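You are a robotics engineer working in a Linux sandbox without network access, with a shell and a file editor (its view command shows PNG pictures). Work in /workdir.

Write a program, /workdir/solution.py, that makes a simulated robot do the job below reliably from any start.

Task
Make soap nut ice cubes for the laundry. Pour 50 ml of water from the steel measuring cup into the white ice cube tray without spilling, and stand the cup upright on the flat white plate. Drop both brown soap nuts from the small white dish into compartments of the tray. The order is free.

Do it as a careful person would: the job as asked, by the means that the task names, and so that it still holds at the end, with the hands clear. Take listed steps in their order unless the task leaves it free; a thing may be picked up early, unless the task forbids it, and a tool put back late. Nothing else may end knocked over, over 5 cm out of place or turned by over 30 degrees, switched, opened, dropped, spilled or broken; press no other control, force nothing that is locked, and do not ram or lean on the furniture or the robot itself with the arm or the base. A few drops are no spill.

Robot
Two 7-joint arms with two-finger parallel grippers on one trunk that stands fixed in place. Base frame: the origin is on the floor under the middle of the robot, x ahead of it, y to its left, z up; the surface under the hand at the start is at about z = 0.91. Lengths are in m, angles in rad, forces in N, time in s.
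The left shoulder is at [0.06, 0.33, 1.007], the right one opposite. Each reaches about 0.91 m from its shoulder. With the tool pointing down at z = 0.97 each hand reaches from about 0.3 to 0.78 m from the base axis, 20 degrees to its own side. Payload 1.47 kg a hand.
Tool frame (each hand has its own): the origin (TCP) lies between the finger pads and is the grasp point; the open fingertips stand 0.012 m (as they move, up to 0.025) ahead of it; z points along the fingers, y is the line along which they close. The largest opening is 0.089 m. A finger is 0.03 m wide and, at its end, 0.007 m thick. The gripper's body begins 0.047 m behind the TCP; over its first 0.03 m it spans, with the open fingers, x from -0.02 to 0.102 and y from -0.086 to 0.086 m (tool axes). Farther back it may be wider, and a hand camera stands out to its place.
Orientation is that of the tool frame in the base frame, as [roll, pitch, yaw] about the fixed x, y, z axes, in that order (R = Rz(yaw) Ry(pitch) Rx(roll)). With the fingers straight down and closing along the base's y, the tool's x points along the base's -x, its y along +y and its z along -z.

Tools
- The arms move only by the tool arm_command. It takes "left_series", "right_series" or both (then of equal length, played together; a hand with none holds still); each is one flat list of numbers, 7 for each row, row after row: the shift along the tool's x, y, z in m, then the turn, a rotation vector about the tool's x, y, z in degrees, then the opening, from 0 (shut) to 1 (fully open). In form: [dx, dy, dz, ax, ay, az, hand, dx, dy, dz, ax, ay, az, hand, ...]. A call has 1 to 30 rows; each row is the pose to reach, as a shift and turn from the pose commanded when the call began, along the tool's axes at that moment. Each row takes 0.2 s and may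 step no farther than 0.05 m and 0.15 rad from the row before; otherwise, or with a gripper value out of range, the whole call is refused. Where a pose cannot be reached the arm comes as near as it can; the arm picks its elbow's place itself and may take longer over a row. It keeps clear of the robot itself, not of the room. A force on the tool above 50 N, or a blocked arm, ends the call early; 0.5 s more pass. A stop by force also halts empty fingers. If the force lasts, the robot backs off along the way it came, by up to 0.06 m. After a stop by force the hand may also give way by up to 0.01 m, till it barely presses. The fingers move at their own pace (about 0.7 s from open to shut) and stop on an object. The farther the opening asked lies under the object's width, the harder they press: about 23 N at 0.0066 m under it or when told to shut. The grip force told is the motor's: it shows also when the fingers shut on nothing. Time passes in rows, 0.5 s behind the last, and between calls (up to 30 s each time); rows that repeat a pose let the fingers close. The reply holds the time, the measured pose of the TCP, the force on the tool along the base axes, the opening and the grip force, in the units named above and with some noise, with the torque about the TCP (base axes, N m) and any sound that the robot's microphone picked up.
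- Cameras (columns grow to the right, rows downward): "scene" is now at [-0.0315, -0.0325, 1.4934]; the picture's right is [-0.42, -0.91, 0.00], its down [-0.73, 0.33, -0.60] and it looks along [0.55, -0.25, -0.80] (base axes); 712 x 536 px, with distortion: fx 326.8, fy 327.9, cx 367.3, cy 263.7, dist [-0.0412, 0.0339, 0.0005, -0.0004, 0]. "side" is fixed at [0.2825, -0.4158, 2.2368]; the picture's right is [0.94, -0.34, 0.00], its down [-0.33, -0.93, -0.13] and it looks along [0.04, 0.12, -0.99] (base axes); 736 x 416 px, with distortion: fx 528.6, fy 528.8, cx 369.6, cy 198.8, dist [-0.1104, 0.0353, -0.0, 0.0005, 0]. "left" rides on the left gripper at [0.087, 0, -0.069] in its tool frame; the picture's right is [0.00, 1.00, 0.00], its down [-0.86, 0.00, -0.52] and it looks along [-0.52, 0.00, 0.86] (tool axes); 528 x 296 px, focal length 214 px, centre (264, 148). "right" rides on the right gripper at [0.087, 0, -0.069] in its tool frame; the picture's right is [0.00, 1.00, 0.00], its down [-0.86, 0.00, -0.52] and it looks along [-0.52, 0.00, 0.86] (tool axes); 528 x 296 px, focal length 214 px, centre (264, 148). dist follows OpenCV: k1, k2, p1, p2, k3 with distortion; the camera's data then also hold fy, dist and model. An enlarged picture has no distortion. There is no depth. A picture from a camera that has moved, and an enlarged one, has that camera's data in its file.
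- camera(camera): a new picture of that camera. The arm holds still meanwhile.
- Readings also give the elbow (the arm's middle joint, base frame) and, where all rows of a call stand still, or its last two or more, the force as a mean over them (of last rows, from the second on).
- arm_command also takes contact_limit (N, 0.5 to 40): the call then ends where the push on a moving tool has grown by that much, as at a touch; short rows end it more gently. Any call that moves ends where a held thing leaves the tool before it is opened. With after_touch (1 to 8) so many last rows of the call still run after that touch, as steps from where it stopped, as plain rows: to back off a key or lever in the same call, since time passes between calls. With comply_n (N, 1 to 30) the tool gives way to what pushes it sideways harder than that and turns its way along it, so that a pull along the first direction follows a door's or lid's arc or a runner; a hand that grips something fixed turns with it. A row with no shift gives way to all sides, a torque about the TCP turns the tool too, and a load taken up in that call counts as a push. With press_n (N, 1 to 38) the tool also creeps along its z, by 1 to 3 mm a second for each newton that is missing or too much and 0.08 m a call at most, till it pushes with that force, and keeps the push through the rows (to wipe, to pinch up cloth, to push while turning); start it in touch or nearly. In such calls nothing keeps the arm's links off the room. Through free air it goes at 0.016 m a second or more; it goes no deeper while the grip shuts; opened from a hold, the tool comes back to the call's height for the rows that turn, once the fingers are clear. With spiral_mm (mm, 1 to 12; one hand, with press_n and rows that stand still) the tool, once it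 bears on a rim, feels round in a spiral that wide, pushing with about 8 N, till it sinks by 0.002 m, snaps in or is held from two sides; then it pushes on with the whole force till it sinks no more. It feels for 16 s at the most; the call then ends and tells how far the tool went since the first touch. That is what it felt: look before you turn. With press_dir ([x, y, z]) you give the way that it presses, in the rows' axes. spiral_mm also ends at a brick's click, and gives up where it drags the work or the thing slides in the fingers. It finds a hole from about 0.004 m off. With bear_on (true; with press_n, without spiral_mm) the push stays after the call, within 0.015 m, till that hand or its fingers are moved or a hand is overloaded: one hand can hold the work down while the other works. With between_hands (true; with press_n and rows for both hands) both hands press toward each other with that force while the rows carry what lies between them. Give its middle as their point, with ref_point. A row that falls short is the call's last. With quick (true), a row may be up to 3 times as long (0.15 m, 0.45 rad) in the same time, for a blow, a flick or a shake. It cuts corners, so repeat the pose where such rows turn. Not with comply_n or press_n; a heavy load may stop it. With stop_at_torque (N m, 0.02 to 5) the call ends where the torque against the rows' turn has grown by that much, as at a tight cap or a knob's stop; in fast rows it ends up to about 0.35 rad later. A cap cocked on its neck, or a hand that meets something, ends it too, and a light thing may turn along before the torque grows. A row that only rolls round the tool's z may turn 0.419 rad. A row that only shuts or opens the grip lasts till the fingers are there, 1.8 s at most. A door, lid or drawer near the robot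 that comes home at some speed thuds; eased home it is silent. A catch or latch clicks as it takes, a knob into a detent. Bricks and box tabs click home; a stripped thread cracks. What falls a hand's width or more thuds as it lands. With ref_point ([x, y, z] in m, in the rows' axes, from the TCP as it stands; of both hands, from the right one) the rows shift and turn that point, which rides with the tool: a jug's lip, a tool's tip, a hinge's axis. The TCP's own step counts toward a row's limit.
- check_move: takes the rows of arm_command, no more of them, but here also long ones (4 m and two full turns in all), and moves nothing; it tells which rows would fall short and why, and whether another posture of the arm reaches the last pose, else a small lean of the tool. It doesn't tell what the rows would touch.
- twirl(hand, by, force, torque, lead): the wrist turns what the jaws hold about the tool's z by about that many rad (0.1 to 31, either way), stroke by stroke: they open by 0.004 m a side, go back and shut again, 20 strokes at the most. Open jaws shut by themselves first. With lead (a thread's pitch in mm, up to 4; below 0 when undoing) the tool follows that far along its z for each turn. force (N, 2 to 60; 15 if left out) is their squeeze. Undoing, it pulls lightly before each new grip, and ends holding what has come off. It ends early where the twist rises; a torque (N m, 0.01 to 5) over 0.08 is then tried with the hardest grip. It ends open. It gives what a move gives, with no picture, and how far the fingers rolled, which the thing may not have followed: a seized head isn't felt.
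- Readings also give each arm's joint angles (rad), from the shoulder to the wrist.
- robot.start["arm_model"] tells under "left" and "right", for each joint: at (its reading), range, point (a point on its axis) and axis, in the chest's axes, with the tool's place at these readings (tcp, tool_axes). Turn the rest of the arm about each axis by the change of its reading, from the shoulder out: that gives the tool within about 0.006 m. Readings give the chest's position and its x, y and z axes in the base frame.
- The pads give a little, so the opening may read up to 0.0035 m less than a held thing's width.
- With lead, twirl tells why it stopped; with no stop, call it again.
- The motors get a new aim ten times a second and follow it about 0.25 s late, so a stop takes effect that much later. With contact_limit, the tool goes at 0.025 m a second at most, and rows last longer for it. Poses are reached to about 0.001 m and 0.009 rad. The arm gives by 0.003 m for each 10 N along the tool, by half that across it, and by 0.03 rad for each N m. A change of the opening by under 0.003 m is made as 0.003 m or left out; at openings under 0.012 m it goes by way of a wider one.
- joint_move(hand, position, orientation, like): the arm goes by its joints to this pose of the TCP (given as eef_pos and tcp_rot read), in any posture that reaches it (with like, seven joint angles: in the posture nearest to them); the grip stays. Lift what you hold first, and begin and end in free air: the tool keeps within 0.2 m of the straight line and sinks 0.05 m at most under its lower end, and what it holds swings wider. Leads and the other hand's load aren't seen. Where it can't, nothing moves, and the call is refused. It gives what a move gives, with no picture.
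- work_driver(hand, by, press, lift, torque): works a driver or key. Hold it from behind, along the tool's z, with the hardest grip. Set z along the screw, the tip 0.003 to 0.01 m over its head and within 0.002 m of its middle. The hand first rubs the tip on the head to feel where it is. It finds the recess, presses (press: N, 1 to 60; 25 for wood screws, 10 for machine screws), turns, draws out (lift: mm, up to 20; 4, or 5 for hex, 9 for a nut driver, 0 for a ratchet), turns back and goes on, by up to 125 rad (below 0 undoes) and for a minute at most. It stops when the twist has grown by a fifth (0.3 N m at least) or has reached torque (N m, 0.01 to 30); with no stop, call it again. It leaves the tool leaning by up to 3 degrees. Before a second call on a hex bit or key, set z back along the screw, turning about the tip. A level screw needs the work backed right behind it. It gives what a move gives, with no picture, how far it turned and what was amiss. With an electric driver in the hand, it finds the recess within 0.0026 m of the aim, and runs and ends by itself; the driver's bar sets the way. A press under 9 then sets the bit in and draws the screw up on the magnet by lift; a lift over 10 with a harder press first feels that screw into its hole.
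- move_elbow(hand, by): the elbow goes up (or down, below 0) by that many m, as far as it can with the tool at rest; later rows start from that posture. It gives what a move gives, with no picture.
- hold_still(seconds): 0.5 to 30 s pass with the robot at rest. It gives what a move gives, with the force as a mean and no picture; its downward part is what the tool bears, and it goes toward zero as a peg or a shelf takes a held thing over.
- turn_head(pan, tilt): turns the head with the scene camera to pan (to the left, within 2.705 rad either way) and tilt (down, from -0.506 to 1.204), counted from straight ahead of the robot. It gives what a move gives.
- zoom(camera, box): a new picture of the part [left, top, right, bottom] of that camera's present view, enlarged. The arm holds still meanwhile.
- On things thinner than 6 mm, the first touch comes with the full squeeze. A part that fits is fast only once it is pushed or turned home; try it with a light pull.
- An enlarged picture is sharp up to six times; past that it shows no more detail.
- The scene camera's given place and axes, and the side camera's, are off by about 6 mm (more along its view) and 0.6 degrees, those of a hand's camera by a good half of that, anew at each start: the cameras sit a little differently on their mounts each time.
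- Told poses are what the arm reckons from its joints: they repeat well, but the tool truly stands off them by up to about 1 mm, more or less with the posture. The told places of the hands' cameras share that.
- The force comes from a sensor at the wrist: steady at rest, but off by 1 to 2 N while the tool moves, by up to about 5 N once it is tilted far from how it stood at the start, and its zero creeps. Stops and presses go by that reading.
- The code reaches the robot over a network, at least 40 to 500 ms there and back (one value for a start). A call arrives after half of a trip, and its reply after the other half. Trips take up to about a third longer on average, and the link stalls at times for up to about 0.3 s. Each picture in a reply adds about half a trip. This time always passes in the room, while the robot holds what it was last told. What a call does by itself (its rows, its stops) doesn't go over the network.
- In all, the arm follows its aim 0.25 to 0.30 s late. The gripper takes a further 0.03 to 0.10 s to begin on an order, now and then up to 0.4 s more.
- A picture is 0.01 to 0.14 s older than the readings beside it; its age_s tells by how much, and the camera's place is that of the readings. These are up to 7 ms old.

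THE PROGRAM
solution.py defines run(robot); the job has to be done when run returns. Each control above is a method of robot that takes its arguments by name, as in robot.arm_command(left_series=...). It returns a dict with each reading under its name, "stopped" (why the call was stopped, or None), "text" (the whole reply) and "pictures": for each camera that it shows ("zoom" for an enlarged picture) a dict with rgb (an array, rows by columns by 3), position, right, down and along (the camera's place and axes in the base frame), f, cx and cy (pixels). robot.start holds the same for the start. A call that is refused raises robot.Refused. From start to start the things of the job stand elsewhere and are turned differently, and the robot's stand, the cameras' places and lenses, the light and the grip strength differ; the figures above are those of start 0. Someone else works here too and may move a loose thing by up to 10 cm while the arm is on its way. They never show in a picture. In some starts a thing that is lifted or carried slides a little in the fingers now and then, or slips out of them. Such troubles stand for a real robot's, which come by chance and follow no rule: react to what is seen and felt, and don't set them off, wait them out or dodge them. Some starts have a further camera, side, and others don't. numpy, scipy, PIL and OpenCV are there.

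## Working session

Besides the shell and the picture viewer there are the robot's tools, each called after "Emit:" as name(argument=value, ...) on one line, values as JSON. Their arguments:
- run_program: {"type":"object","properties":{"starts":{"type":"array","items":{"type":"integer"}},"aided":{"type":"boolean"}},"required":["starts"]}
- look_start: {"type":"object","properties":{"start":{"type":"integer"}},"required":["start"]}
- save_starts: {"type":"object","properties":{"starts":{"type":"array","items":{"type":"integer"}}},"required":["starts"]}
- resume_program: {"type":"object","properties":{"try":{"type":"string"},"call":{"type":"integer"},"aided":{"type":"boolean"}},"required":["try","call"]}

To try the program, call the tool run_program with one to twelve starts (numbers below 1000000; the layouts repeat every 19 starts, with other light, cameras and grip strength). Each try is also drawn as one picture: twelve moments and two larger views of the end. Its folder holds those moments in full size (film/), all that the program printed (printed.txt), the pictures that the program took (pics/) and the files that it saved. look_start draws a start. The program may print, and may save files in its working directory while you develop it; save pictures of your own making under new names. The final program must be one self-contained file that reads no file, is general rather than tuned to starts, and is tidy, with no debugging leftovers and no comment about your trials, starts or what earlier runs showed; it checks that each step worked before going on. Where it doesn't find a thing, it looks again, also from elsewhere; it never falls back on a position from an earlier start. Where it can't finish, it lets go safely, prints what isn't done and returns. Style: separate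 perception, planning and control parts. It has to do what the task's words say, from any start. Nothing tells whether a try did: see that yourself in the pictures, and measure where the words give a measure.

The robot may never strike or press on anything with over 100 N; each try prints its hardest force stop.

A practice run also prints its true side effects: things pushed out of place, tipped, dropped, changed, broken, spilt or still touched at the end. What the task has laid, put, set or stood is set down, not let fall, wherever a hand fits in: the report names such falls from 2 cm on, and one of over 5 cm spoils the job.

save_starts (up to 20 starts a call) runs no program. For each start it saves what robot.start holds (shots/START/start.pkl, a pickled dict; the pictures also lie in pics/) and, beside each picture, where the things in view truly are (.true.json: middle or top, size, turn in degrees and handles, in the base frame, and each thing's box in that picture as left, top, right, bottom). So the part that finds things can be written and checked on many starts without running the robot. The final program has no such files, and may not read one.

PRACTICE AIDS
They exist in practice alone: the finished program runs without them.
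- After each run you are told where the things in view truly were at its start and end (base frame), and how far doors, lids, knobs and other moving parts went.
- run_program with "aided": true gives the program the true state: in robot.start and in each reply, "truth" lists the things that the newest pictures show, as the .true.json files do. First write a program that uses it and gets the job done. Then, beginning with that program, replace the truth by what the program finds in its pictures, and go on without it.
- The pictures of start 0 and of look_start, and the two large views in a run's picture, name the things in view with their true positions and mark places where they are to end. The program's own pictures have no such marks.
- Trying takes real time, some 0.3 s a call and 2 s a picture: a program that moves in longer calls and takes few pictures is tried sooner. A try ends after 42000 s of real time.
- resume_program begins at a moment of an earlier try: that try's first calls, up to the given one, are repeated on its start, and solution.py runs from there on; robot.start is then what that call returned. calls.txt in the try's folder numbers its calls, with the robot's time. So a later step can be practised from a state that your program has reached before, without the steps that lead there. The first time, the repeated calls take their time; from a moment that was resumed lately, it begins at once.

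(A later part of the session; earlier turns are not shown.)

Emit:
run_program(starts=[1121,1122,1124,1128,1129,1131,1132,1133,1137,1139,1151,1180])

```text
start 1121: the program ran to its end; ended at 141 s after 94 calls; force stops 0; side effects: none; picture: runs/040_start1121/film.png
truly, at the start (base frame, m): measuring cup middle [0.321, -0.5, 0.936], turned -70.0 degrees; ice cube tray middle [0.35, -0.2, 0.926], turned -90.0 degrees; side plate middle [0.555, -0.285, 0.92], turned -90.0 degrees; soap nut middle [0.475, -0.112, 0.923], turned -115.0 degrees; soap nut middle [0.518, -0.125, 0.924], turned 156.0 degrees; whipping disc middle [0.497, 0.007, 0.942], turned to -0.0 degrees (shut 0.0, open 360.0); soap nut dish middle [0.486, -0.104, 0.925], turned -89.0 degrees; blender foot middle [0.574, 0.007, 0.941], turned -90.0 degrees; kitchen scale tare button middle [0.5, -0.529, 0.929], slid to -0.0 (shut 0.0, open 0.002)
truly, at the end (base frame, m): measuring cup middle [0.513, -0.29, 0.942], turned -176.0 degrees; ice cube tray middle [0.35, -0.2, 0.926], turned -90.0 degrees; side plate middle [0.555, -0.285, 0.92], turned -90.0 degrees; soap nut middle [0.377, -0.129, 0.921], turned -75.0 degrees; soap nut middle [0.334, -0.123, 0.923], turned -145.0 degrees; measuring jug middle [0.745, -0.26, 0.982], turned 110.0 degrees; soap nut dish middle [0.486, -0.104, 0.925], turned -89.0 degrees; kitchen scale middle [0.59, -0.48, 0.919], turned -94.0 degrees; kitchen scale tare button middle [0.5, -0.529, 0.929], slid to -0.0 (shut 0.0, open 0.002); blender cord middle [0.773, -0.119, 0.926]; blender foot middle [0.574, 0.007, 0.941], turned -90.0 degrees; whipping disc middle [0.497, 0.007, 0.942], turned to -0.0 degrees (shut 0.0, open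 360.0); kettle lid middle [0.825, -0.456, 1.125], turned to -0.0 degrees (shut 0.0, open 82.0); kitchen roll middle [0.895, -0.27, 1.025], turned -90.0 degrees; kettle switch middle [0.752, -0.538, 0.948], turned to 0.0 degrees (shut 0.0, open 14.0); kettle middle [0.834, -0.483, 1.024], turned -70.0 degrees
truly, parts that move: whipping disc turns from 0 (shut) to 360 (open) degrees: -0 at the start, -0 to -0 on the way, -0 at the end; kitchen scale tare button slides from 0 (shut) to 2 (open) mm: -0 at the start, -0 to -0 on the way, -0 at the end; kettle lid turns from 0 (shut) to 82 (open) degrees: -0 at the start, -0 to -0 on the way, -0 at the end; blender high speed button slides from 0 (shut) to 3 (open) mm: -0 at the start, -0 to -0 on the way, -0 at the end; blender low speed button slides from 0 (shut) to 3 (open) mm: -0 at the start, -0 to -0 on the way, -0 at the end; kettle switch turns from 0 (shut) to 14 (open) degrees: 0 at the start, 0 to 0 on the way, 0 at the end
Soap nuts in the tray: 2. Water poured: about 50 ml.

start 1122: the program ran to its end; ended at 150 s after 85 calls; force stops 0; side effects: none; picture: runs/040_start1122/film.png
truly, at the start (base frame, m): measuring cup middle [0.345, -0.51, 0.936], turned 174.0 degrees; ice cube tray middle [0.312, -0.244, 0.926], turned -98.0 degrees; side plate middle [0.555, -0.285, 0.92], turned -90.0 degrees; soap nut middle [0.473, -0.108, 0.923], turned -99.0 degrees; soap nut middle [0.518, -0.125, 0.924], turned 156.0 degrees; kitchen scale tare button middle [0.5, -0.529, 0.929], slid to -0.0 (shut 0.0, open 0.002); whipping disc middle [0.497, 0.007, 0.942], turned to -0.0 degrees (shut 0.0, open 360.0); soap nut dish middle [0.486, -0.104, 0.925], turned -89.0 degrees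; kitchen scale middle [0.59, -0.48, 0.919], turned -94.0 degrees; blender foot middle [0.574, 0.007, 0.941], turned -90.0 degrees
truly, at the end (base frame, m): measuring cup middle [0.516, -0.267, 0.942], turned 158.0 degrees; ice cube tray middle [0.312, -0.244, 0.926], turned -98.0 degrees; side plate middle [0.555, -0.285, 0.92], turned -90.0 degrees; soap nut middle [0.345, -0.174, 0.921], turned -110.0 degrees; soap nut middle [0.306, -0.17, 0.923], turned 158.0 degrees; measuring jug middle [0.745, -0.26, 0.982], turned 110.0 degrees; kitchen scale middle [0.59, -0.48, 0.919], turned -94.0 degrees; soap nut dish middle [0.486, -0.104, 0.925], turned -89.0 degrees; kitchen scale tare button middle [0.5, -0.529, 0.929], slid to -0.0 (shut 0.0, open 0.002); blender cord middle [0.773, -0.119, 0.926]; kettle lid middle [0.825, -0.456, 1.125], turned to -0.0 degrees (shut 0.0, open 82.0); blender foot middle [0.574, 0.007, 0.941], turned -90.0 degrees; kettle switch middle [0.752, -0.538, 0.948], turned to 0.0 degrees (shut 0.0, open 14.0); whipping disc middle [0.497, 0.007, 0.942], turned to -0.0 degrees (shut 0.0, open 360.0); kettle middle [0.834, -0.483, 1.024], turned -70.0 degrees; kettle base middle [0.824, -0.453, 0.921], turned -70.0 degrees
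truly, parts that move: kitchen scale tare button slides from 0 (shut) to 2 (open) mm: -0 at the start, -0 to -0 on the way, -0 at the end; whipping disc turns from 0 (shut) to 360 (open) degrees: -0 at the start, -0 to -0 on the way, -0 at the end; kettle lid turns from 0 (shut) to 82 (open) degrees: -0 at the start, -0 to -0 on the way, -0 at the end; blender high speed button slides from 0 (shut) to 3 (open) mm: -0 at the start, -0 to -0 on the way, -0 at the end; blender low speed button slides from 0 (shut) to 3 (open) mm: -0 at the start, -0 to -0 on the way, -0 at the end; kettle switch turns from 0 (shut) to 14 (open) degrees: 0 at the start, 0 to 0 on the way, 0 at the end
Soap nuts in the tray: 2. Water poured: about 53 ml.

start 1124: the program ran to its end; ended at 174 s after 94 calls; force stops 0; side effects: none; picture: runs/040_start1124/film.png
truly, at the start (base frame, m): measuring cup middle [0.339, -0.554, 0.936], turned 16.0 degrees; ice cube tray middle [0.353, -0.219, 0.926], turned -82.0 degrees; side plate middle [0.605, -0.285, 0.92], turned -90.0 degrees; soap nut middle [0.524, -0.111, 0.923], turned -107.0 degrees; soap nut middle [0.567, -0.125, 0.924], turned 157.0 degrees; whipping disc middle [0.547, 0.007, 0.942], turned to -0.0 degrees (shut 0.0, open 360.0); soap nut dish middle [0.536, -0.104, 0.925], turned -89.0 degrees; blender foot middle [0.624, 0.007, 0.941], turned -90.0 degrees
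truly, at the end (base frame, m): measuring cup middle [0.566, -0.271, 0.942], turned 161.0 degrees; ice cube tray middle [0.353, -0.219, 0.926], turned -82.0 degrees; side plate middle [0.605, -0.285, 0.92], turned -90.0 degrees; soap nut middle [0.368, -0.147, 0.922], turned -113.0 degrees; soap nut middle [0.385, -0.279, 0.922], turned -131.0 degrees; measuring jug middle [0.795, -0.26, 0.982], turned 110.0 degrees; soap nut dish middle [0.536, -0.104, 0.925], turned -89.0 degrees; kitchen scale middle [0.64, -0.48, 0.919], turned -94.0 degrees; blender cord middle [0.823, -0.119, 0.926]; kitchen scale tare button middle [0.55, -0.529, 0.929], slid to -0.0 (shut 0.0, open 0.002); blender foot middle [0.624, 0.007, 0.941], turned -90.0 degrees; whipping disc middle [0.547, 0.007, 0.942], turned to -0.0 degrees (shut 0.0, open 360.0); kettle lid middle [0.876, -0.456, 1.125], turned to -0.0 degrees (shut 0.0, open 82.0); kitchen roll middle [0.945, -0.27, 1.025], turned -90.0 degrees; kettle switch middle [0.802, -0.538, 0.948], turned to 0.0 degrees (shut 0.0, open 14.0); kettle middle [0.885, -0.483, 1.024], turned -70.0 degrees
truly, parts that move: whipping disc turns from 0 (shut) to 360 (open) degrees: -0 at the start, -0 to -0 on the way, -0 at the end; kitchen scale tare button slides from 0 (shut) to 2 (open) mm: -0 at the start, -0 to -0 on the way, -0 at the end; kettle switch turns from 0 (shut) to 14 (open) degrees: 0 at the start, 0 to 0 on the way, 0 at the end; kettle lid turns from 0 (shut) to 82 (open) degrees: -0 at the start, -0 to -0 on the way, -0 at the end
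Soap nuts in the tray: 2. Water poured: about 55 ml.

start 1128: the program ran to its end; ended at 162 s after 93 calls; force stops 0; side effects: none; picture: runs/040_start1128/film.png
truly, at the start (base frame, m): measuring cup middle [0.396, -0.573, 0.936], turned 81.0 degrees; ice cube tray middle [0.311, -0.206, 0.926], turned -92.0 degrees; side plate middle [0.605, -0.335, 0.92], turned -90.0 degrees; soap nut middle [0.524, -0.161, 0.923], turned -107.0 degrees; soap nut middle [0.567, -0.175, 0.924], turned 157.0 degrees; whipping disc middle [0.547, -0.043, 0.942], turned to -0.0 degrees (shut 0.0, open 360.0); soap nut dish middle [0.536, -0.154, 0.925], turned -89.0 degrees; blender foot middle [0.624, -0.043, 0.941], turned -90.0 degrees; kitchen scale tare button middle [0.55, -0.579, 0.929], slid to -0.0 (shut 0.0, open 0.002); kitchen scale middle [0.64, -0.53, 0.919], turned -94.0 degrees; glass bowl middle [0.685, 0.2, 0.97], turned -90.0 degrees; white board middle [0.685, 0.2, 0.914], turned -88.0 degrees
truly, at the end (base frame, m): measuring cup middle [0.564, -0.333, 0.942], turned 179.0 degrees; ice cube tray middle [0.311, -0.206, 0.926], turned -92.0 degrees; side plate middle [0.605, -0.335, 0.92], turned -90.0 degrees; soap nut middle [0.335, -0.14, 0.921], turned -33.0 degrees; soap nut middle [0.328, -0.273, 0.921], turned 7.0 degrees; measuring jug middle [0.795, -0.31, 0.982], turned 110.0 degrees; kitchen scale middle [0.64, -0.53, 0.919], turned -94.0 degrees; soap nut dish middle [0.536, -0.154, 0.925], turned -89.0 degrees; kitchen scale tare button middle [0.55, -0.579, 0.929], slid to -0.0 (shut 0.0, open 0.002); blender cord middle [0.823, -0.169, 0.926]; kettle switch middle [0.802, -0.588, 0.948], turned to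 0.0 degrees (shut 0.0, open 14.0); blender foot middle [0.624, -0.043, 0.941], turned -90.0 degrees; kettle middle [0.884, -0.533, 1.024], turned -70.0 degrees; whipping disc middle [0.547, -0.043, 0.942], turned to -0.0 degrees (shut 0.0, open 360.0); kettle base middle [0.874, -0.503, 0.921], turned -70.0 degrees; kitchen roll middle [0.945, -0.32, 1.025], turned -90.0 degrees
truly, parts that move: whipping disc turns from 0 (shut) to 360 (open) degrees: -0 at the start, -0 to -0 on the way, -0 at the end; kitchen scale tare button slides from 0 (shut) to 2 (open) mm: -0 at the start, -0 to -0 on the way, -0 at the end; blender high speed button slides from 0 (shut) to 3 (open) mm: -0 at the start, -0 to -0 on the way, -0 at the end; blender low speed button slides from 0 (shut) to 3 (open) mm: -0 at the start, -0 to -0 on the way, -0 at the end; kettle switch turns from 0 (shut) to 14 (open) degrees: 0 at the start, 0 to 0 on the way, 0 at the end; kettle lid turns from 0 (shut) to 82 (open) degrees: -0 at the start, -0 to -0 on the way, -0 at the end
Soap nuts in the tray: 2. Water poured: about 52 ml.

start 1129: the program ran to its end; ended at 159 s after 98 calls; force stops 0; side effects: none; picture: runs/040_start1129/film.png
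truly, at the start (base frame, m): measuring cup middle [0.353, -0.511, 0.936], turned -41.0 degrees; ice cube tray middle [0.4, -0.25, 0.926], turned -90.0 degrees; side plate middle [0.605, -0.335, 0.92], turned -90.0 degrees; soap nut middle [0.525, -0.162, 0.923], turned -115.0 degrees; soap nut middle [0.568, -0.175, 0.924], turned 156.0 degrees; whipping disc middle [0.547, -0.043, 0.942], turned to -0.0 degrees (shut 0.0, open 360.0); kitchen scale tare button middle [0.55, -0.579, 0.929], slid to -0.0 (shut 0.0, open 0.002); soap nut dish middle [0.536, -0.154, 0.925], turned -89.0 degrees; kitchen scale middle [0.64, -0.53, 0.919], turned -94.0 degrees; blender foot middle [0.624, -0.043, 0.941], turned -90.0 degrees
truly, at the end (base frame, m): measuring cup middle [0.563, -0.333, 0.942], turned 180.0 degrees; ice cube tray middle [0.4, -0.25, 0.926], turned -90.0 degrees; side plate middle [0.605, -0.335, 0.92], turned -90.0 degrees; soap nut middle [0.427, -0.182, 0.923], turned 82.0 degrees; soap nut middle [0.375, -0.182, 0.922], turned -175.0 degrees; measuring jug middle [0.795, -0.31, 0.982], turned 110.0 degrees; soap nut dish middle [0.536, -0.154, 0.925], turned -89.0 degrees; kitchen scale middle [0.64, -0.53, 0.919], turned -94.0 degrees; blender cord middle [0.823, -0.169, 0.926]; kitchen scale tare button middle [0.55, -0.579, 0.929], slid to -0.0 (shut 0.0, open 0.002); blender foot middle [0.624, -0.043, 0.941], turned -90.0 degrees; whipping disc middle [0.547, -0.043, 0.942], turned to -0.0 degrees (shut 0.0, open 360.0); kettle lid middle [0.876, -0.506, 1.125], turned to -0.0 degrees (shut 0.0, open 82.0); kitchen roll middle [0.945, -0.32, 1.025], turned -90.0 degrees; kettle switch middle [0.802, -0.588, 0.948], turned to 0.0 degrees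 (shut 0.0, open 14.0); kettle middle [0.885, -0.533, 1.024], turned -70.0 degrees
truly, parts that move: whipping disc turns from 0 (shut) to 360 (open) degrees: -0 at the start, -0 to -0 on the way, -0 at the end; kitchen scale tare button slides from 0 (shut) to 2 (open) mm: -0 at the start, -0 to -0 on the way, -0 at the end; blender high speed button slides from 0 (shut) to 3 (open) mm: -0 at the start, -0 to -0 on the way, -0 at the end; blender low speed button slides from 0 (shut) to 3 (open) mm: -0 at the start, -0 to -0 on the way, -0 at the end; kettle switch turns from 0 (shut) to 14 (open) degrees: 0 at the start, 0 to 0 on the way, 0 at the end; kettle lid turns from 0 (shut) to 82 (open) degrees: -0 at the start, -0 to -0 on the way, -0 at the end
Soap nuts in the tray: 2. Water poured: about 51 ml.

start 1131: the program ran to its end; ended at 155 s after 102 calls; force stops 0; side effects: none; picture: runs/040_start1131/film.png
truly, at the start (base frame, m): measuring cup middle [0.391, -0.589, 0.936], turned 142.0 degrees; ice cube tray middle [0.374, -0.208, 0.926], turned 97.0 degrees; side plate middle [0.655, -0.335, 0.92], turned -90.0 degrees; soap nut middle [0.575, -0.162, 0.923], turned -115.0 degrees; soap nut middle [0.618, -0.175, 0.924], turned 156.0 degrees; whipping disc middle [0.597, -0.043, 0.942], turned to -0.0 degrees (shut 0.0, open 360.0); soap nut dish middle [0.586, -0.154, 0.925], turned -89.0 degrees; blender foot middle [0.674, -0.043, 0.941], turned -90.0 degrees; kitchen scale tare button middle [0.6, -0.579, 0.929], slid to -0.0 (shut 0.0, open 0.002)
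truly, at the end (base frame, m): measuring cup middle [0.614, -0.339, 0.942], turned -173.0 degrees; ice cube tray middle [0.374, -0.208, 0.926], turned 98.0 degrees; side plate middle [0.655, -0.335, 0.92], turned -90.0 degrees; soap nut middle [0.392, -0.132, 0.923], turned -126.0 degrees; soap nut middle [0.395, -0.271, 0.921], turned -58.0 degrees; measuring jug middle [0.845, -0.31, 0.982], turned 110.0 degrees; soap nut dish middle [0.586, -0.154, 0.925], turned -89.0 degrees; kitchen scale middle [0.69, -0.53, 0.919], turned -94.0 degrees; blender cord middle [0.873, -0.169, 0.926]; kitchen scale tare button middle [0.6, -0.579, 0.929], slid to -0.0 (shut 0.0, open 0.002); blender foot middle [0.674, -0.043, 0.941], turned -90.0 degrees; whipping disc middle [0.597, -0.043, 0.942], turned to -0.0 degrees (shut 0.0, open 360.0); kitchen roll middle [0.995, -0.32, 1.025], turned -90.0 degrees; kettle switch middle [0.852, -0.588, 0.948], turned to 0.0 degrees (shut 0.0, open 14.0); kettle middle [0.935, -0.533, 1.024], turned -70.0 degrees; kettle base middle [0.924, -0.503, 0.921], turned -70.0 degrees
truly, parts that move: whipping disc turns from 0 (shut) to 360 (open) degrees: -0 at the start, -0 to -0 on the way, -0 at the end; kitchen scale tare button slides from 0 (shut) to 2 (open) mm: -0 at the start, -0 to -0 on the way, -0 at the end; blender high speed button slides from 0 (shut) to 3 (open) mm: -0 at the start, -0 to -0 on the way, -0 at the end; blender low speed button slides from 0 (shut) to 3 (open) mm: -0 at the start, -0 to -0 on the way, -0 at the end; kettle switch turns from 0 (shut) to 14 (open) degrees: 0 at the start, 0 to 0 on the way, 0 at the end; kettle lid turns from 0 (shut) to 82 (open) degrees: -0 at the start, -0 to -0 on the way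, -0 at the end
Soap nuts in the tray: 2. Water poured: about 51 ml.

start 1132: the program ran to its end; ended at 127 s after 80 calls; force stops 0; side effects: none; picture: runs/040_start1132/film.png
truly, at the start (base frame, m): measuring cup middle [0.303, -0.449, 0.936], turned 171.0 degrees; ice cube tray middle [0.3, -0.234, 0.926], turned -93.0 degrees; side plate middle [0.555, -0.335, 0.92], turned -90.0 degrees; soap nut middle [0.475, -0.162, 0.923], turned -115.0 degrees; soap nut middle [0.517, -0.175, 0.924], turned 156.0 degrees; whipping disc middle [0.497, -0.043, 0.942], turned to -0.0 degrees (shut 0.0, open 360.0); soap nut dish middle [0.486, -0.154, 0.925], turned -89.0 degrees; blender foot middle [0.574, -0.043, 0.941], turned -90.0 degrees; kitchen scale tare button middle [0.5, -0.579, 0.929], slid to -0.0 (shut 0.0, open 0.002); kitchen scale middle [0.59, -0.53, 0.919], turned -94.0 degrees; glass bowl middle [0.635, 0.2, 0.97], turned -90.0 degrees; white board middle [0.635, 0.2, 0.914], turned -88.0 degrees; stick blender middle [0.766, -0.044, 0.938], turned -90.0 degrees; blender high speed button middle [0.785, -0.042, 0.964], slid to -0.0 (shut 0.0, open 0.003)
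truly, at the end (base frame, m): measuring cup middle [0.566, -0.374, 0.942], turned -71.0 degrees; ice cube tray middle [0.3, -0.234, 0.926], turned -93.0 degrees; side plate middle [0.555, -0.335, 0.92], turned -90.0 degrees; soap nut middle [0.323, -0.16, 0.921], turned 160.0 degrees; soap nut middle [0.276, -0.168, 0.921], turned -121.0 degrees; measuring jug middle [0.745, -0.31, 0.982], turned 110.0 degrees; soap nut dish middle [0.486, -0.154, 0.925], turned -89.0 degrees; kitchen scale middle [0.59, -0.53, 0.919], turned -94.0 degrees; kitchen scale tare button middle [0.5, -0.579, 0.929], slid to -0.0 (shut 0.0, open 0.002); blender cord middle [0.773, -0.169, 0.926]; blender foot middle [0.574, -0.043, 0.941], turned -90.0 degrees; whipping disc middle [0.497, -0.043, 0.942], turned to -0.0 degrees (shut 0.0, open 360.0); kettle lid middle [0.825, -0.506, 1.125], turned to -0.0 degrees (shut 0.0, open 82.0); kitchen roll middle [0.895, -0.32, 1.025], turned -90.0 degrees; kettle switch middle [0.752, -0.588, 0.948], turned to 0.0 degrees (shut 0.0, open 14.0); kettle middle [0.834, -0.533, 1.024], turned -70.0 degrees
truly, parts that move: whipping disc turns from 0 (shut) to 360 (open) degrees: -0 at the start, -0 to -0 on the way, -0 at the end; kitchen scale tare button slides from 0 (shut) to 2 (open) mm: -0 at the start, -0 to -0 on the way, -0 at the end; blender high speed button slides from 0 (shut) to 3 (open) mm: -0 at the start, -0 to -0 on the way, -0 at the end; blender low speed button slides from 0 (shut) to 3 (open) mm: -0 at the start, -0 to -0 on the way, -0 at the end; kettle switch turns from 0 (shut) to 14 (open) degrees: 0 at the start, 0 to 0 on the way, 0 at the end; kettle lid turns from 0 (shut) to 82 (open) degrees: -0 at the start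, -0 to -0 on the way, -0 at the end
Soap nuts in the tray: 2. Water poured: about 53 ml.

start 1133: the program ran to its end; ended at 145 s after 103 calls; force stops 0; side effects: none; picture: runs/040_start1133/film.png
truly, at the start (base frame, m): measuring cup middle [0.322, -0.444, 0.936], turned -107.0 degrees; ice cube tray middle [0.4, -0.15, 0.926], turned -90.0 degrees; side plate middle [0.605, -0.235, 0.92], turned -90.0 degrees; soap nut middle [0.525, -0.062, 0.923], turned -115.0 degrees; soap nut middle [0.568, -0.075, 0.924], turned 156.0 degrees; whipping disc middle [0.547, 0.057, 0.942], turned to -0.0 degrees (shut 0.0, open 360.0); soap nut dish middle [0.536, -0.054, 0.925], turned -89.0 degrees; kitchen scale tare button middle [0.55, -0.479, 0.929], slid to -0.0 (shut 0.0, open 0.002); blender foot middle [0.624, 0.057, 0.941], turned -90.0 degrees; kitchen scale middle [0.64, -0.43, 0.919], turned -94.0 degrees
truly, at the end (base frame, m): measuring cup middle [0.567, -0.217, 0.942], turned 154.0 degrees; ice cube tray middle [0.4, -0.15, 0.926], turned -90.0 degrees; side plate middle [0.605, -0.235, 0.92], turned -90.0 degrees; soap nut middle [0.418, -0.081, 0.922], turned -178.0 degrees; soap nut middle [0.385, -0.076, 0.921], turned -30.0 degrees; measuring jug middle [0.795, -0.21, 0.982], turned 110.0 degrees; kitchen scale middle [0.64, -0.43, 0.919], turned -94.0 degrees; soap nut dish middle [0.536, -0.054, 0.925], turned -89.0 degrees; kitchen scale tare button middle [0.55, -0.479, 0.929], slid to -0.0 (shut 0.0, open 0.002); blender cord middle [0.823, -0.069, 0.926]; kettle lid middle [0.876, -0.406, 1.125], turned to -0.0 degrees (shut 0.0, open 82.0); kettle switch middle [0.802, -0.488, 0.948], turned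 to 0.0 degrees (shut 0.0, open 14.0); blender foot middle [0.624, 0.057, 0.941], turned -90.0 degrees; kettle middle [0.885, -0.433, 1.024], turned -70.0 degrees; whipping disc middle [0.547, 0.057, 0.942], turned to -0.0 degrees (shut 0.0, open 360.0); kettle base middle [0.874, -0.403, 0.921], turned -70.0 degrees
truly, parts that move: whipping disc turns from 0 (shut) to 360 (open) degrees: -0 at the start, -0 to -0 on the way, -0 at the end; kitchen scale tare button slides from 0 (shut) to 2 (open) mm: -0 at the start, -0 to -0 on the way, -0 at the end; kettle switch turns from 0 (shut) to 14 (open) degrees: 0 at the start, 0 to 0 on the way, 0 at the end; kettle lid turns from 0 (shut) to 82 (open) degrees: -0 at the start, -0 to -0 on the way, -0 at the end
Soap nuts in the tray: 2. Water poured: about 51 ml.

start 1137: the program ran to its end; ended at 153 s after 99 calls; force stops 0; side effects: none; picture: runs/040_start1137/film.png
truly, at the start (base frame, m): measuring cup middle [0.398, -0.55, 0.936], turned 172.0 degrees; ice cube tray middle [0.363, -0.233, 0.926], turned -82.0 degrees; side plate middle [0.605, -0.285, 0.92], turned -90.0 degrees; soap nut middle [0.525, -0.112, 0.923], turned -115.0 degrees; soap nut middle [0.568, -0.125, 0.924], turned 156.0 degrees; whipping disc middle [0.547, 0.007, 0.942], turned to -0.0 degrees (shut 0.0, open 360.0); soap nut dish middle [0.536, -0.104, 0.925], turned -89.0 degrees; blender foot middle [0.624, 0.007, 0.941], turned -90.0 degrees
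truly, at the end (base frame, m): measuring cup middle [0.564, -0.291, 0.942], turned -172.0 degrees; ice cube tray middle [0.363, -0.233, 0.926], turned -82.0 degrees; side plate middle [0.605, -0.285, 0.92], turned -90.0 degrees; soap nut middle [0.375, -0.157, 0.922], turned -53.0 degrees; soap nut middle [0.339, -0.16, 0.921], turned -156.0 degrees; measuring jug middle [0.795, -0.26, 0.982], turned 110.0 degrees; soap nut dish middle [0.536, -0.104, 0.925], turned -89.0 degrees; kitchen scale middle [0.64, -0.48, 0.919], turned -94.0 degrees; blender cord middle [0.823, -0.119, 0.926]; kitchen scale tare button middle [0.55, -0.529, 0.929], slid to -0.0 (shut 0.0, open 0.002); blender foot middle [0.624, 0.007, 0.941], turned -90.0 degrees; whipping disc middle [0.547, 0.007, 0.942], turned to -0.0 degrees (shut 0.0, open 360.0); kettle lid middle [0.875, -0.456, 1.125], turned to -0.0 degrees (shut 0.0, open 82.0); kitchen roll middle [0.945, -0.27, 1.025], turned -90.0 degrees; kettle switch middle [0.802, -0.538, 0.948], turned to 0.0 degrees (shut 0.0, open 14.0); kettle middle [0.884, -0.483, 1.024], turned -70.0 degrees
truly, parts that move: whipping disc turns from 0 (shut) to 360 (open) degrees: -0 at the start, -0 to -0 on the way, -0 at the end; kitchen scale tare button slides from 0 (shut) to 2 (open) mm: -0 at the start, -0 to -0 on the way, -0 at the end; blender high speed button slides from 0 (shut) to 3 (open) mm: -0 at the start, -0 to -0 on the way, -0 at the end; blender low speed button slides from 0 (shut) to 3 (open) mm: -0 at the start, -0 to -0 on the way, -0 at the end; kettle switch turns from 0 (shut) to 14 (open) degrees: 0 at the start, 0 to 0 on the way, 0 at the end; kettle lid turns from 0 (shut) to 82 (open) degrees: -0 at the start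, -0 to -0 on the way, -0 at the end
Soap nuts in the tray: 2. Water poured: about 50 ml.

start 1139: the program ran to its end; ended at 146 s after 79 calls; force stops 0; side effects: none; picture: runs/040_start1139/film.png
truly, at the start (base frame, m): measuring cup middle [0.41, -0.393, 0.936], turned 93.0 degrees; ice cube tray middle [0.341, -0.11, 0.926], turned -99.0 degrees; side plate middle [0.605, -0.235, 0.92], turned -90.0 degrees; soap nut middle [0.525, -0.062, 0.923], turned -115.0 degrees; soap nut middle [0.568, -0.075, 0.924], turned 156.0 degrees; whipping disc middle [0.547, 0.057, 0.942], turned to -0.0 degrees (shut 0.0, open 360.0); soap nut dish middle [0.536, -0.054, 0.925], turned -89.0 degrees; blender foot middle [0.624, 0.057, 0.941], turned -90.0 degrees; glass bowl middle [0.685, 0.3, 0.97], turned -90.0 degrees
truly, at the end (base frame, m): measuring cup middle [0.568, -0.218, 0.942], turned 157.0 degrees; ice cube tray middle [0.341, -0.11, 0.926], turned -99.0 degrees; side plate middle [0.605, -0.235, 0.92], turned -90.0 degrees; soap nut middle [0.375, -0.039, 0.922], turned 57.0 degrees; soap nut middle [0.339, -0.041, 0.921], turned -53.0 degrees; measuring jug middle [0.795, -0.21, 0.982], turned 110.0 degrees; kitchen scale middle [0.64, -0.43, 0.919], turned -94.0 degrees; soap nut dish middle [0.536, -0.054, 0.925], turned -89.0 degrees; kitchen scale tare button middle [0.55, -0.479, 0.929], slid to -0.0 (shut 0.0, open 0.002); blender cord middle [0.823, -0.069, 0.926]; kettle lid middle [0.876, -0.406, 1.125], turned to -0.0 degrees (shut 0.0, open 82.0); blender foot middle [0.624, 0.057, 0.941], turned -90.0 degrees; kettle switch middle [0.802, -0.488, 0.948], turned to 0.0 degrees (shut 0.0, open 14.0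); whipping disc middle [0.547, 0.057, 0.942], turned to -0.0 degrees (shut 0.0, open 360.0); kettle middle [0.885, -0.433, 1.024], turned -70.0 degrees; kettle base middle [0.874, -0.403, 0.921], turned -70.0 degrees
truly, parts that move: whipping disc turns from 0 (shut) to 360 (open) degrees: -0 at the start, -0 to -0 on the way, -0 at the end; kitchen scale tare button slides from 0 (shut) to 2 (open) mm: -0 at the start, -0 to -0 on the way, -0 at the end; blender high speed button slides from 0 (shut) to 3 (open) mm: -0 at the start, -0 to -0 on the way, -0 at the end; blender low speed button slides from 0 (shut) to 3 (open) mm: -0 at the start, -0 to -0 on the way, -0 at the end; kettle switch turns from 0 (shut) to 14 (open) degrees: 0 at the start, 0 to 0 on the way, 0 at the end; kettle lid turns from 0 (shut) to 82 (open) degrees: -0 at the start, -0 to -0 on the way, -0 at the end
Soap nuts in the tray: 2. Water poured: about 54 ml.

start 1151: the program ran to its end; ended at 121 s after 80 calls; force stops 0; side effects: none; picture: runs/040_start1151/film.png
truly, at the start (base frame, m): measuring cup middle [0.303, -0.449, 0.936], turned 171.0 degrees; ice cube tray middle [0.3, -0.234, 0.926], turned -93.0 degrees; side plate middle [0.555, -0.335, 0.92], turned -90.0 degrees; soap nut middle [0.473, -0.158, 0.923], turned -99.0 degrees; soap nut middle [0.517, -0.175, 0.924], turned 157.0 degrees; whipping disc middle [0.497, -0.043, 0.942], turned to -0.0 degrees (shut 0.0, open 360.0); kitchen scale tare button middle [0.5, -0.579, 0.929], slid to -0.0 (shut 0.0, open 0.002); soap nut dish middle [0.486, -0.154, 0.925], turned -89.0 degrees; kitchen scale middle [0.59, -0.53, 0.919], turned -94.0 degrees; blender foot middle [0.574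, -0.043, 0.941], turned -90.0 degrees; kettle lid middle [0.825, -0.506, 1.125], turned to -0.0 degrees (shut 0.0, open 82.0); measuring jug middle [0.745, -0.31, 0.982], turned 110.0 degrees; kettle switch middle [0.752, -0.588, 0.948], turned to 0.0 degrees (shut 0.0, open 14.0)
truly, at the end (base frame, m): measuring cup middle [0.57, -0.372, 0.942], turned -64.0 degrees; ice cube tray middle [0.3, -0.234, 0.926], turned -93.0 degrees; side plate middle [0.555, -0.335, 0.92], turned -90.0 degrees; soap nut middle [0.329, -0.17, 0.922], turned -9.0 degrees; soap nut middle [0.289, -0.16, 0.921], turned -136.0 degrees; measuring jug middle [0.745, -0.31, 0.982], turned 110.0 degrees; soap nut dish middle [0.486, -0.154, 0.925], turned -89.0 degrees; kitchen scale middle [0.59, -0.53, 0.919], turned -94.0 degrees; kitchen scale tare button middle [0.5, -0.579, 0.929], slid to -0.0 (shut 0.0, open 0.002); blender cord middle [0.773, -0.169, 0.926]; blender foot middle [0.574, -0.043, 0.941], turned -90.0 degrees; whipping disc middle [0.497, -0.043, 0.942], turned to -0.0 degrees (shut 0.0, open 360.0); kettle lid middle [0.825, -0.506, 1.125], turned to -0.0 degrees (shut 0.0, open 82.0); kitchen roll middle [0.895, -0.32, 1.025], turned -90.0 degrees; kettle switch middle [0.752, -0.588, 0.948], turned to 0.0 degrees (shut 0.0, open 14.0); kettle middle [0.834, -0.533, 1.024], turned -70.0 degrees
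truly, parts that move: whipping disc turns from 0 (shut) to 360 (open) degrees: -0 at the start, -0 to -0 on the way, -0 at the end; kitchen scale tare button slides from 0 (shut) to 2 (open) mm: -0 at the start, -0 to -0 on the way, -0 at the end; kettle lid turns from 0 (shut) to 82 (open) degrees: -0 at the start, -0 to -0 on the way, -0 at the end; kettle switch turns from 0 (shut) to 14 (open) degrees: 0 at the start, 0 to 0 on the way, 0 at the end; blender high speed button slides from 0 (shut) to 3 (open) mm: -0 at the start, -0 to -0 on the way, -0 at the end; blender low speed button slides from 0 (shut) to 3 (open) mm: -0 at the start, -0 to -0 on the way, -0 at the end
Soap nuts in the tray: 2. Water poured: about 51 ml.

start 1180: the program ran to its end; ended at 133 s after 81 calls; force stops 0; side effects: none; picture: runs/040_start1180/film.png
truly, at the start (base frame, m): measuring cup middle [0.349, -0.546, 0.936], turned -128.0 degrees; ice cube tray middle [0.307, -0.258, 0.926], turned 86.0 degrees; side plate middle [0.555, -0.335, 0.92], turned -90.0 degrees; soap nut middle [0.474, -0.161, 0.923], turned -107.0 degrees; soap nut middle [0.517, -0.175, 0.924], turned 157.0 degrees; whipping disc middle [0.497, -0.043, 0.942], turned to -0.0 degrees (shut 0.0, open 360.0); soap nut dish middle [0.486, -0.154, 0.925], turned -89.0 degrees; blender foot middle [0.574, -0.043, 0.941], turned -90.0 degrees; kitchen scale tare button middle [0.5, -0.579, 0.929], slid to -0.0 (shut 0.0, open 0.002); kitchen scale middle [0.59, -0.53, 0.919], turned -94.0 degrees; glass bowl middle [0.635, 0.2, 0.97], turned -90.0 degrees; white board middle [0.635, 0.2, 0.914], turned -88.0 degrees; stick blender middle [0.766, -0.044, 0.938], turned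 -90.0 degrees; measuring jug middle [0.745, -0.31, 0.982], turned 110.0 degrees; blender high speed button middle [0.785, -0.042, 0.964], slid to -0.0 (shut 0.0, open 0.003); kettle lid middle [0.825, -0.506, 1.125], turned to -0.0 degrees (shut 0.0, open 82.0)
truly, at the end (base frame, m): measuring cup middle [0.515, -0.34, 0.942], turned -174.0 degrees; ice cube tray middle [0.307, -0.258, 0.926], turned 86.0 degrees; side plate middle [0.555, -0.335, 0.92], turned -90.0 degrees; soap nut middle [0.329, -0.185, 0.922], turned 43.0 degrees; soap nut middle [0.3, -0.19, 0.922], turned 153.0 degrees; measuring jug middle [0.745, -0.31, 0.982], turned 110.0 degrees; kitchen scale middle [0.59, -0.53, 0.919], turned -94.0 degrees; soap nut dish middle [0.486, -0.154, 0.925], turned -89.0 degrees; kitchen scale tare button middle [0.5, -0.579, 0.929], slid to -0.0 (shut 0.0, open 0.002); blender cord middle [0.773, -0.169, 0.926]; kettle lid middle [0.825, -0.506, 1.125], turned to -0.0 degrees (shut 0.0, open 82.0); kettle switch middle [0.752, -0.588, 0.948], turned to 0.0 degrees (shut 0.0, open 14.0); blender foot middle [0.574, -0.043, 0.941], turned -90.0 degrees; kettle middle [0.834, -0.533, 1.024], turned -70.0 degrees; kettle base middle [0.824, -0.503, 0.921], turned -70.0 degrees; whipping disc middle [0.497, -0.043, 0.942], turned to -0.0 degrees (shut 0.0, open 360.0)
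truly, parts that move: whipping disc turns from 0 (shut) to 360 (open) degrees: -0 at the start, -0 to -0 on the way, -0 at the end; kitchen scale tare button slides from 0 (shut) to 2 (open) mm: -0 at the start, -0 to -0 on the way, -0 at the end; blender high speed button slides from 0 (shut) to 3 (open) mm: -0 at the start, -0 to -0 on the way, -0 at the end; kettle lid turns from 0 (shut) to 82 (open) degrees: -0 at the start, -0 to -0 on the way, -0 at the end; kettle switch turns from 0 (shut) to 14 (open) degrees: 0 at the start, 0 to 0 on the way, 0 at the end; blender low speed button slides from 0 (shut) to 3 (open) mm: -0 at the start, -0 to -0 on the way, -0 at the end
Soap nuts in the tray: 2. Water poured: about 54 ml.
```

```bash
cd /workdir && cmp solution.py sol_040.py && python /tmp/ends.py 040 && ls v/ends_040.png && for d in runs/040_*; do echo "$d: $(cat $d/printed.txt | tr '\n' '|')"; done; cat /tmp/ends.py
```

```text
['00_0s.png', '01_15s.png', '02_30s.png', '03_42s.png', '04_53s.png', '05_64s.png', '06_75s.png', '07_87s.png', '08_100s.png', '09_113s.png', '10_129s.png', '11_141s.png'] (640, 400)
v/ends_040.png
runs/040_start1121: Soap nuts in the tray: 2. Water poured: about 50 ml.|
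runs/040_start1122: Soap nuts in the tray: 2. Water poured: about 53 ml.|
runs/040_start1124: Soap nuts in the tray: 2. Water poured: about 55 ml.|
runs/040_start1128: Soap nuts in the tray: 2. Water poured: about 52 ml.|
runs/040_start1129: Soap nuts in the tray: 2. Water poured: about 51 ml.|
runs/040_start1131: Soap nuts in the tray: 2. Water poured: about 51 ml.|
runs/040_start1132: Soap nuts in the tray: 2. Water poured: about 53 ml.|
runs/040_start1133: Soap nuts in the tray: 2. Water poured: about 51 ml.|
runs/040_start1137: Soap nuts in the tray: 2. Water poured: about 50 ml.|
runs/040_start1139: Soap nuts in the tray: 2. Water poured: about 54 ml.|
runs/040_start1151: Soap nuts in the tray: 2. Water poured: about 51 ml.|
runs/040_start1180: Soap nuts in the tray: 2. Water poured: about 54 ml.|
import sys, glob, os
from PIL import Image, ImageDraw
run=sys.argv[1]
ds=sorted(glob.glob(f'/workdir/runs/{run}_start*'))
tiles=[]
for d in ds:
    fs=sorted(glob.glob(d+'/film/*'))
    if d==ds[0]: print([os.path.basename(f) for f in fs], Image.open(fs[-1]).size)
    im=Image.open(d+'/film.png').crop((640,620,1280,980)).resize((533,300))
    ImageDraw.Draw(im).text((5,5),os.path.basename(d),fill=(255,0,0)); tiles.append(im)
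W=3; out=Image.new('RGB',(533*W,300*((len(tiles)+W-1)//W)))
for k,t in enumerate(tiles): out.paste(t,(533*(k%W),300*(k//W)))
out.save(f'/workdir/v/ends_{run}.png')
```

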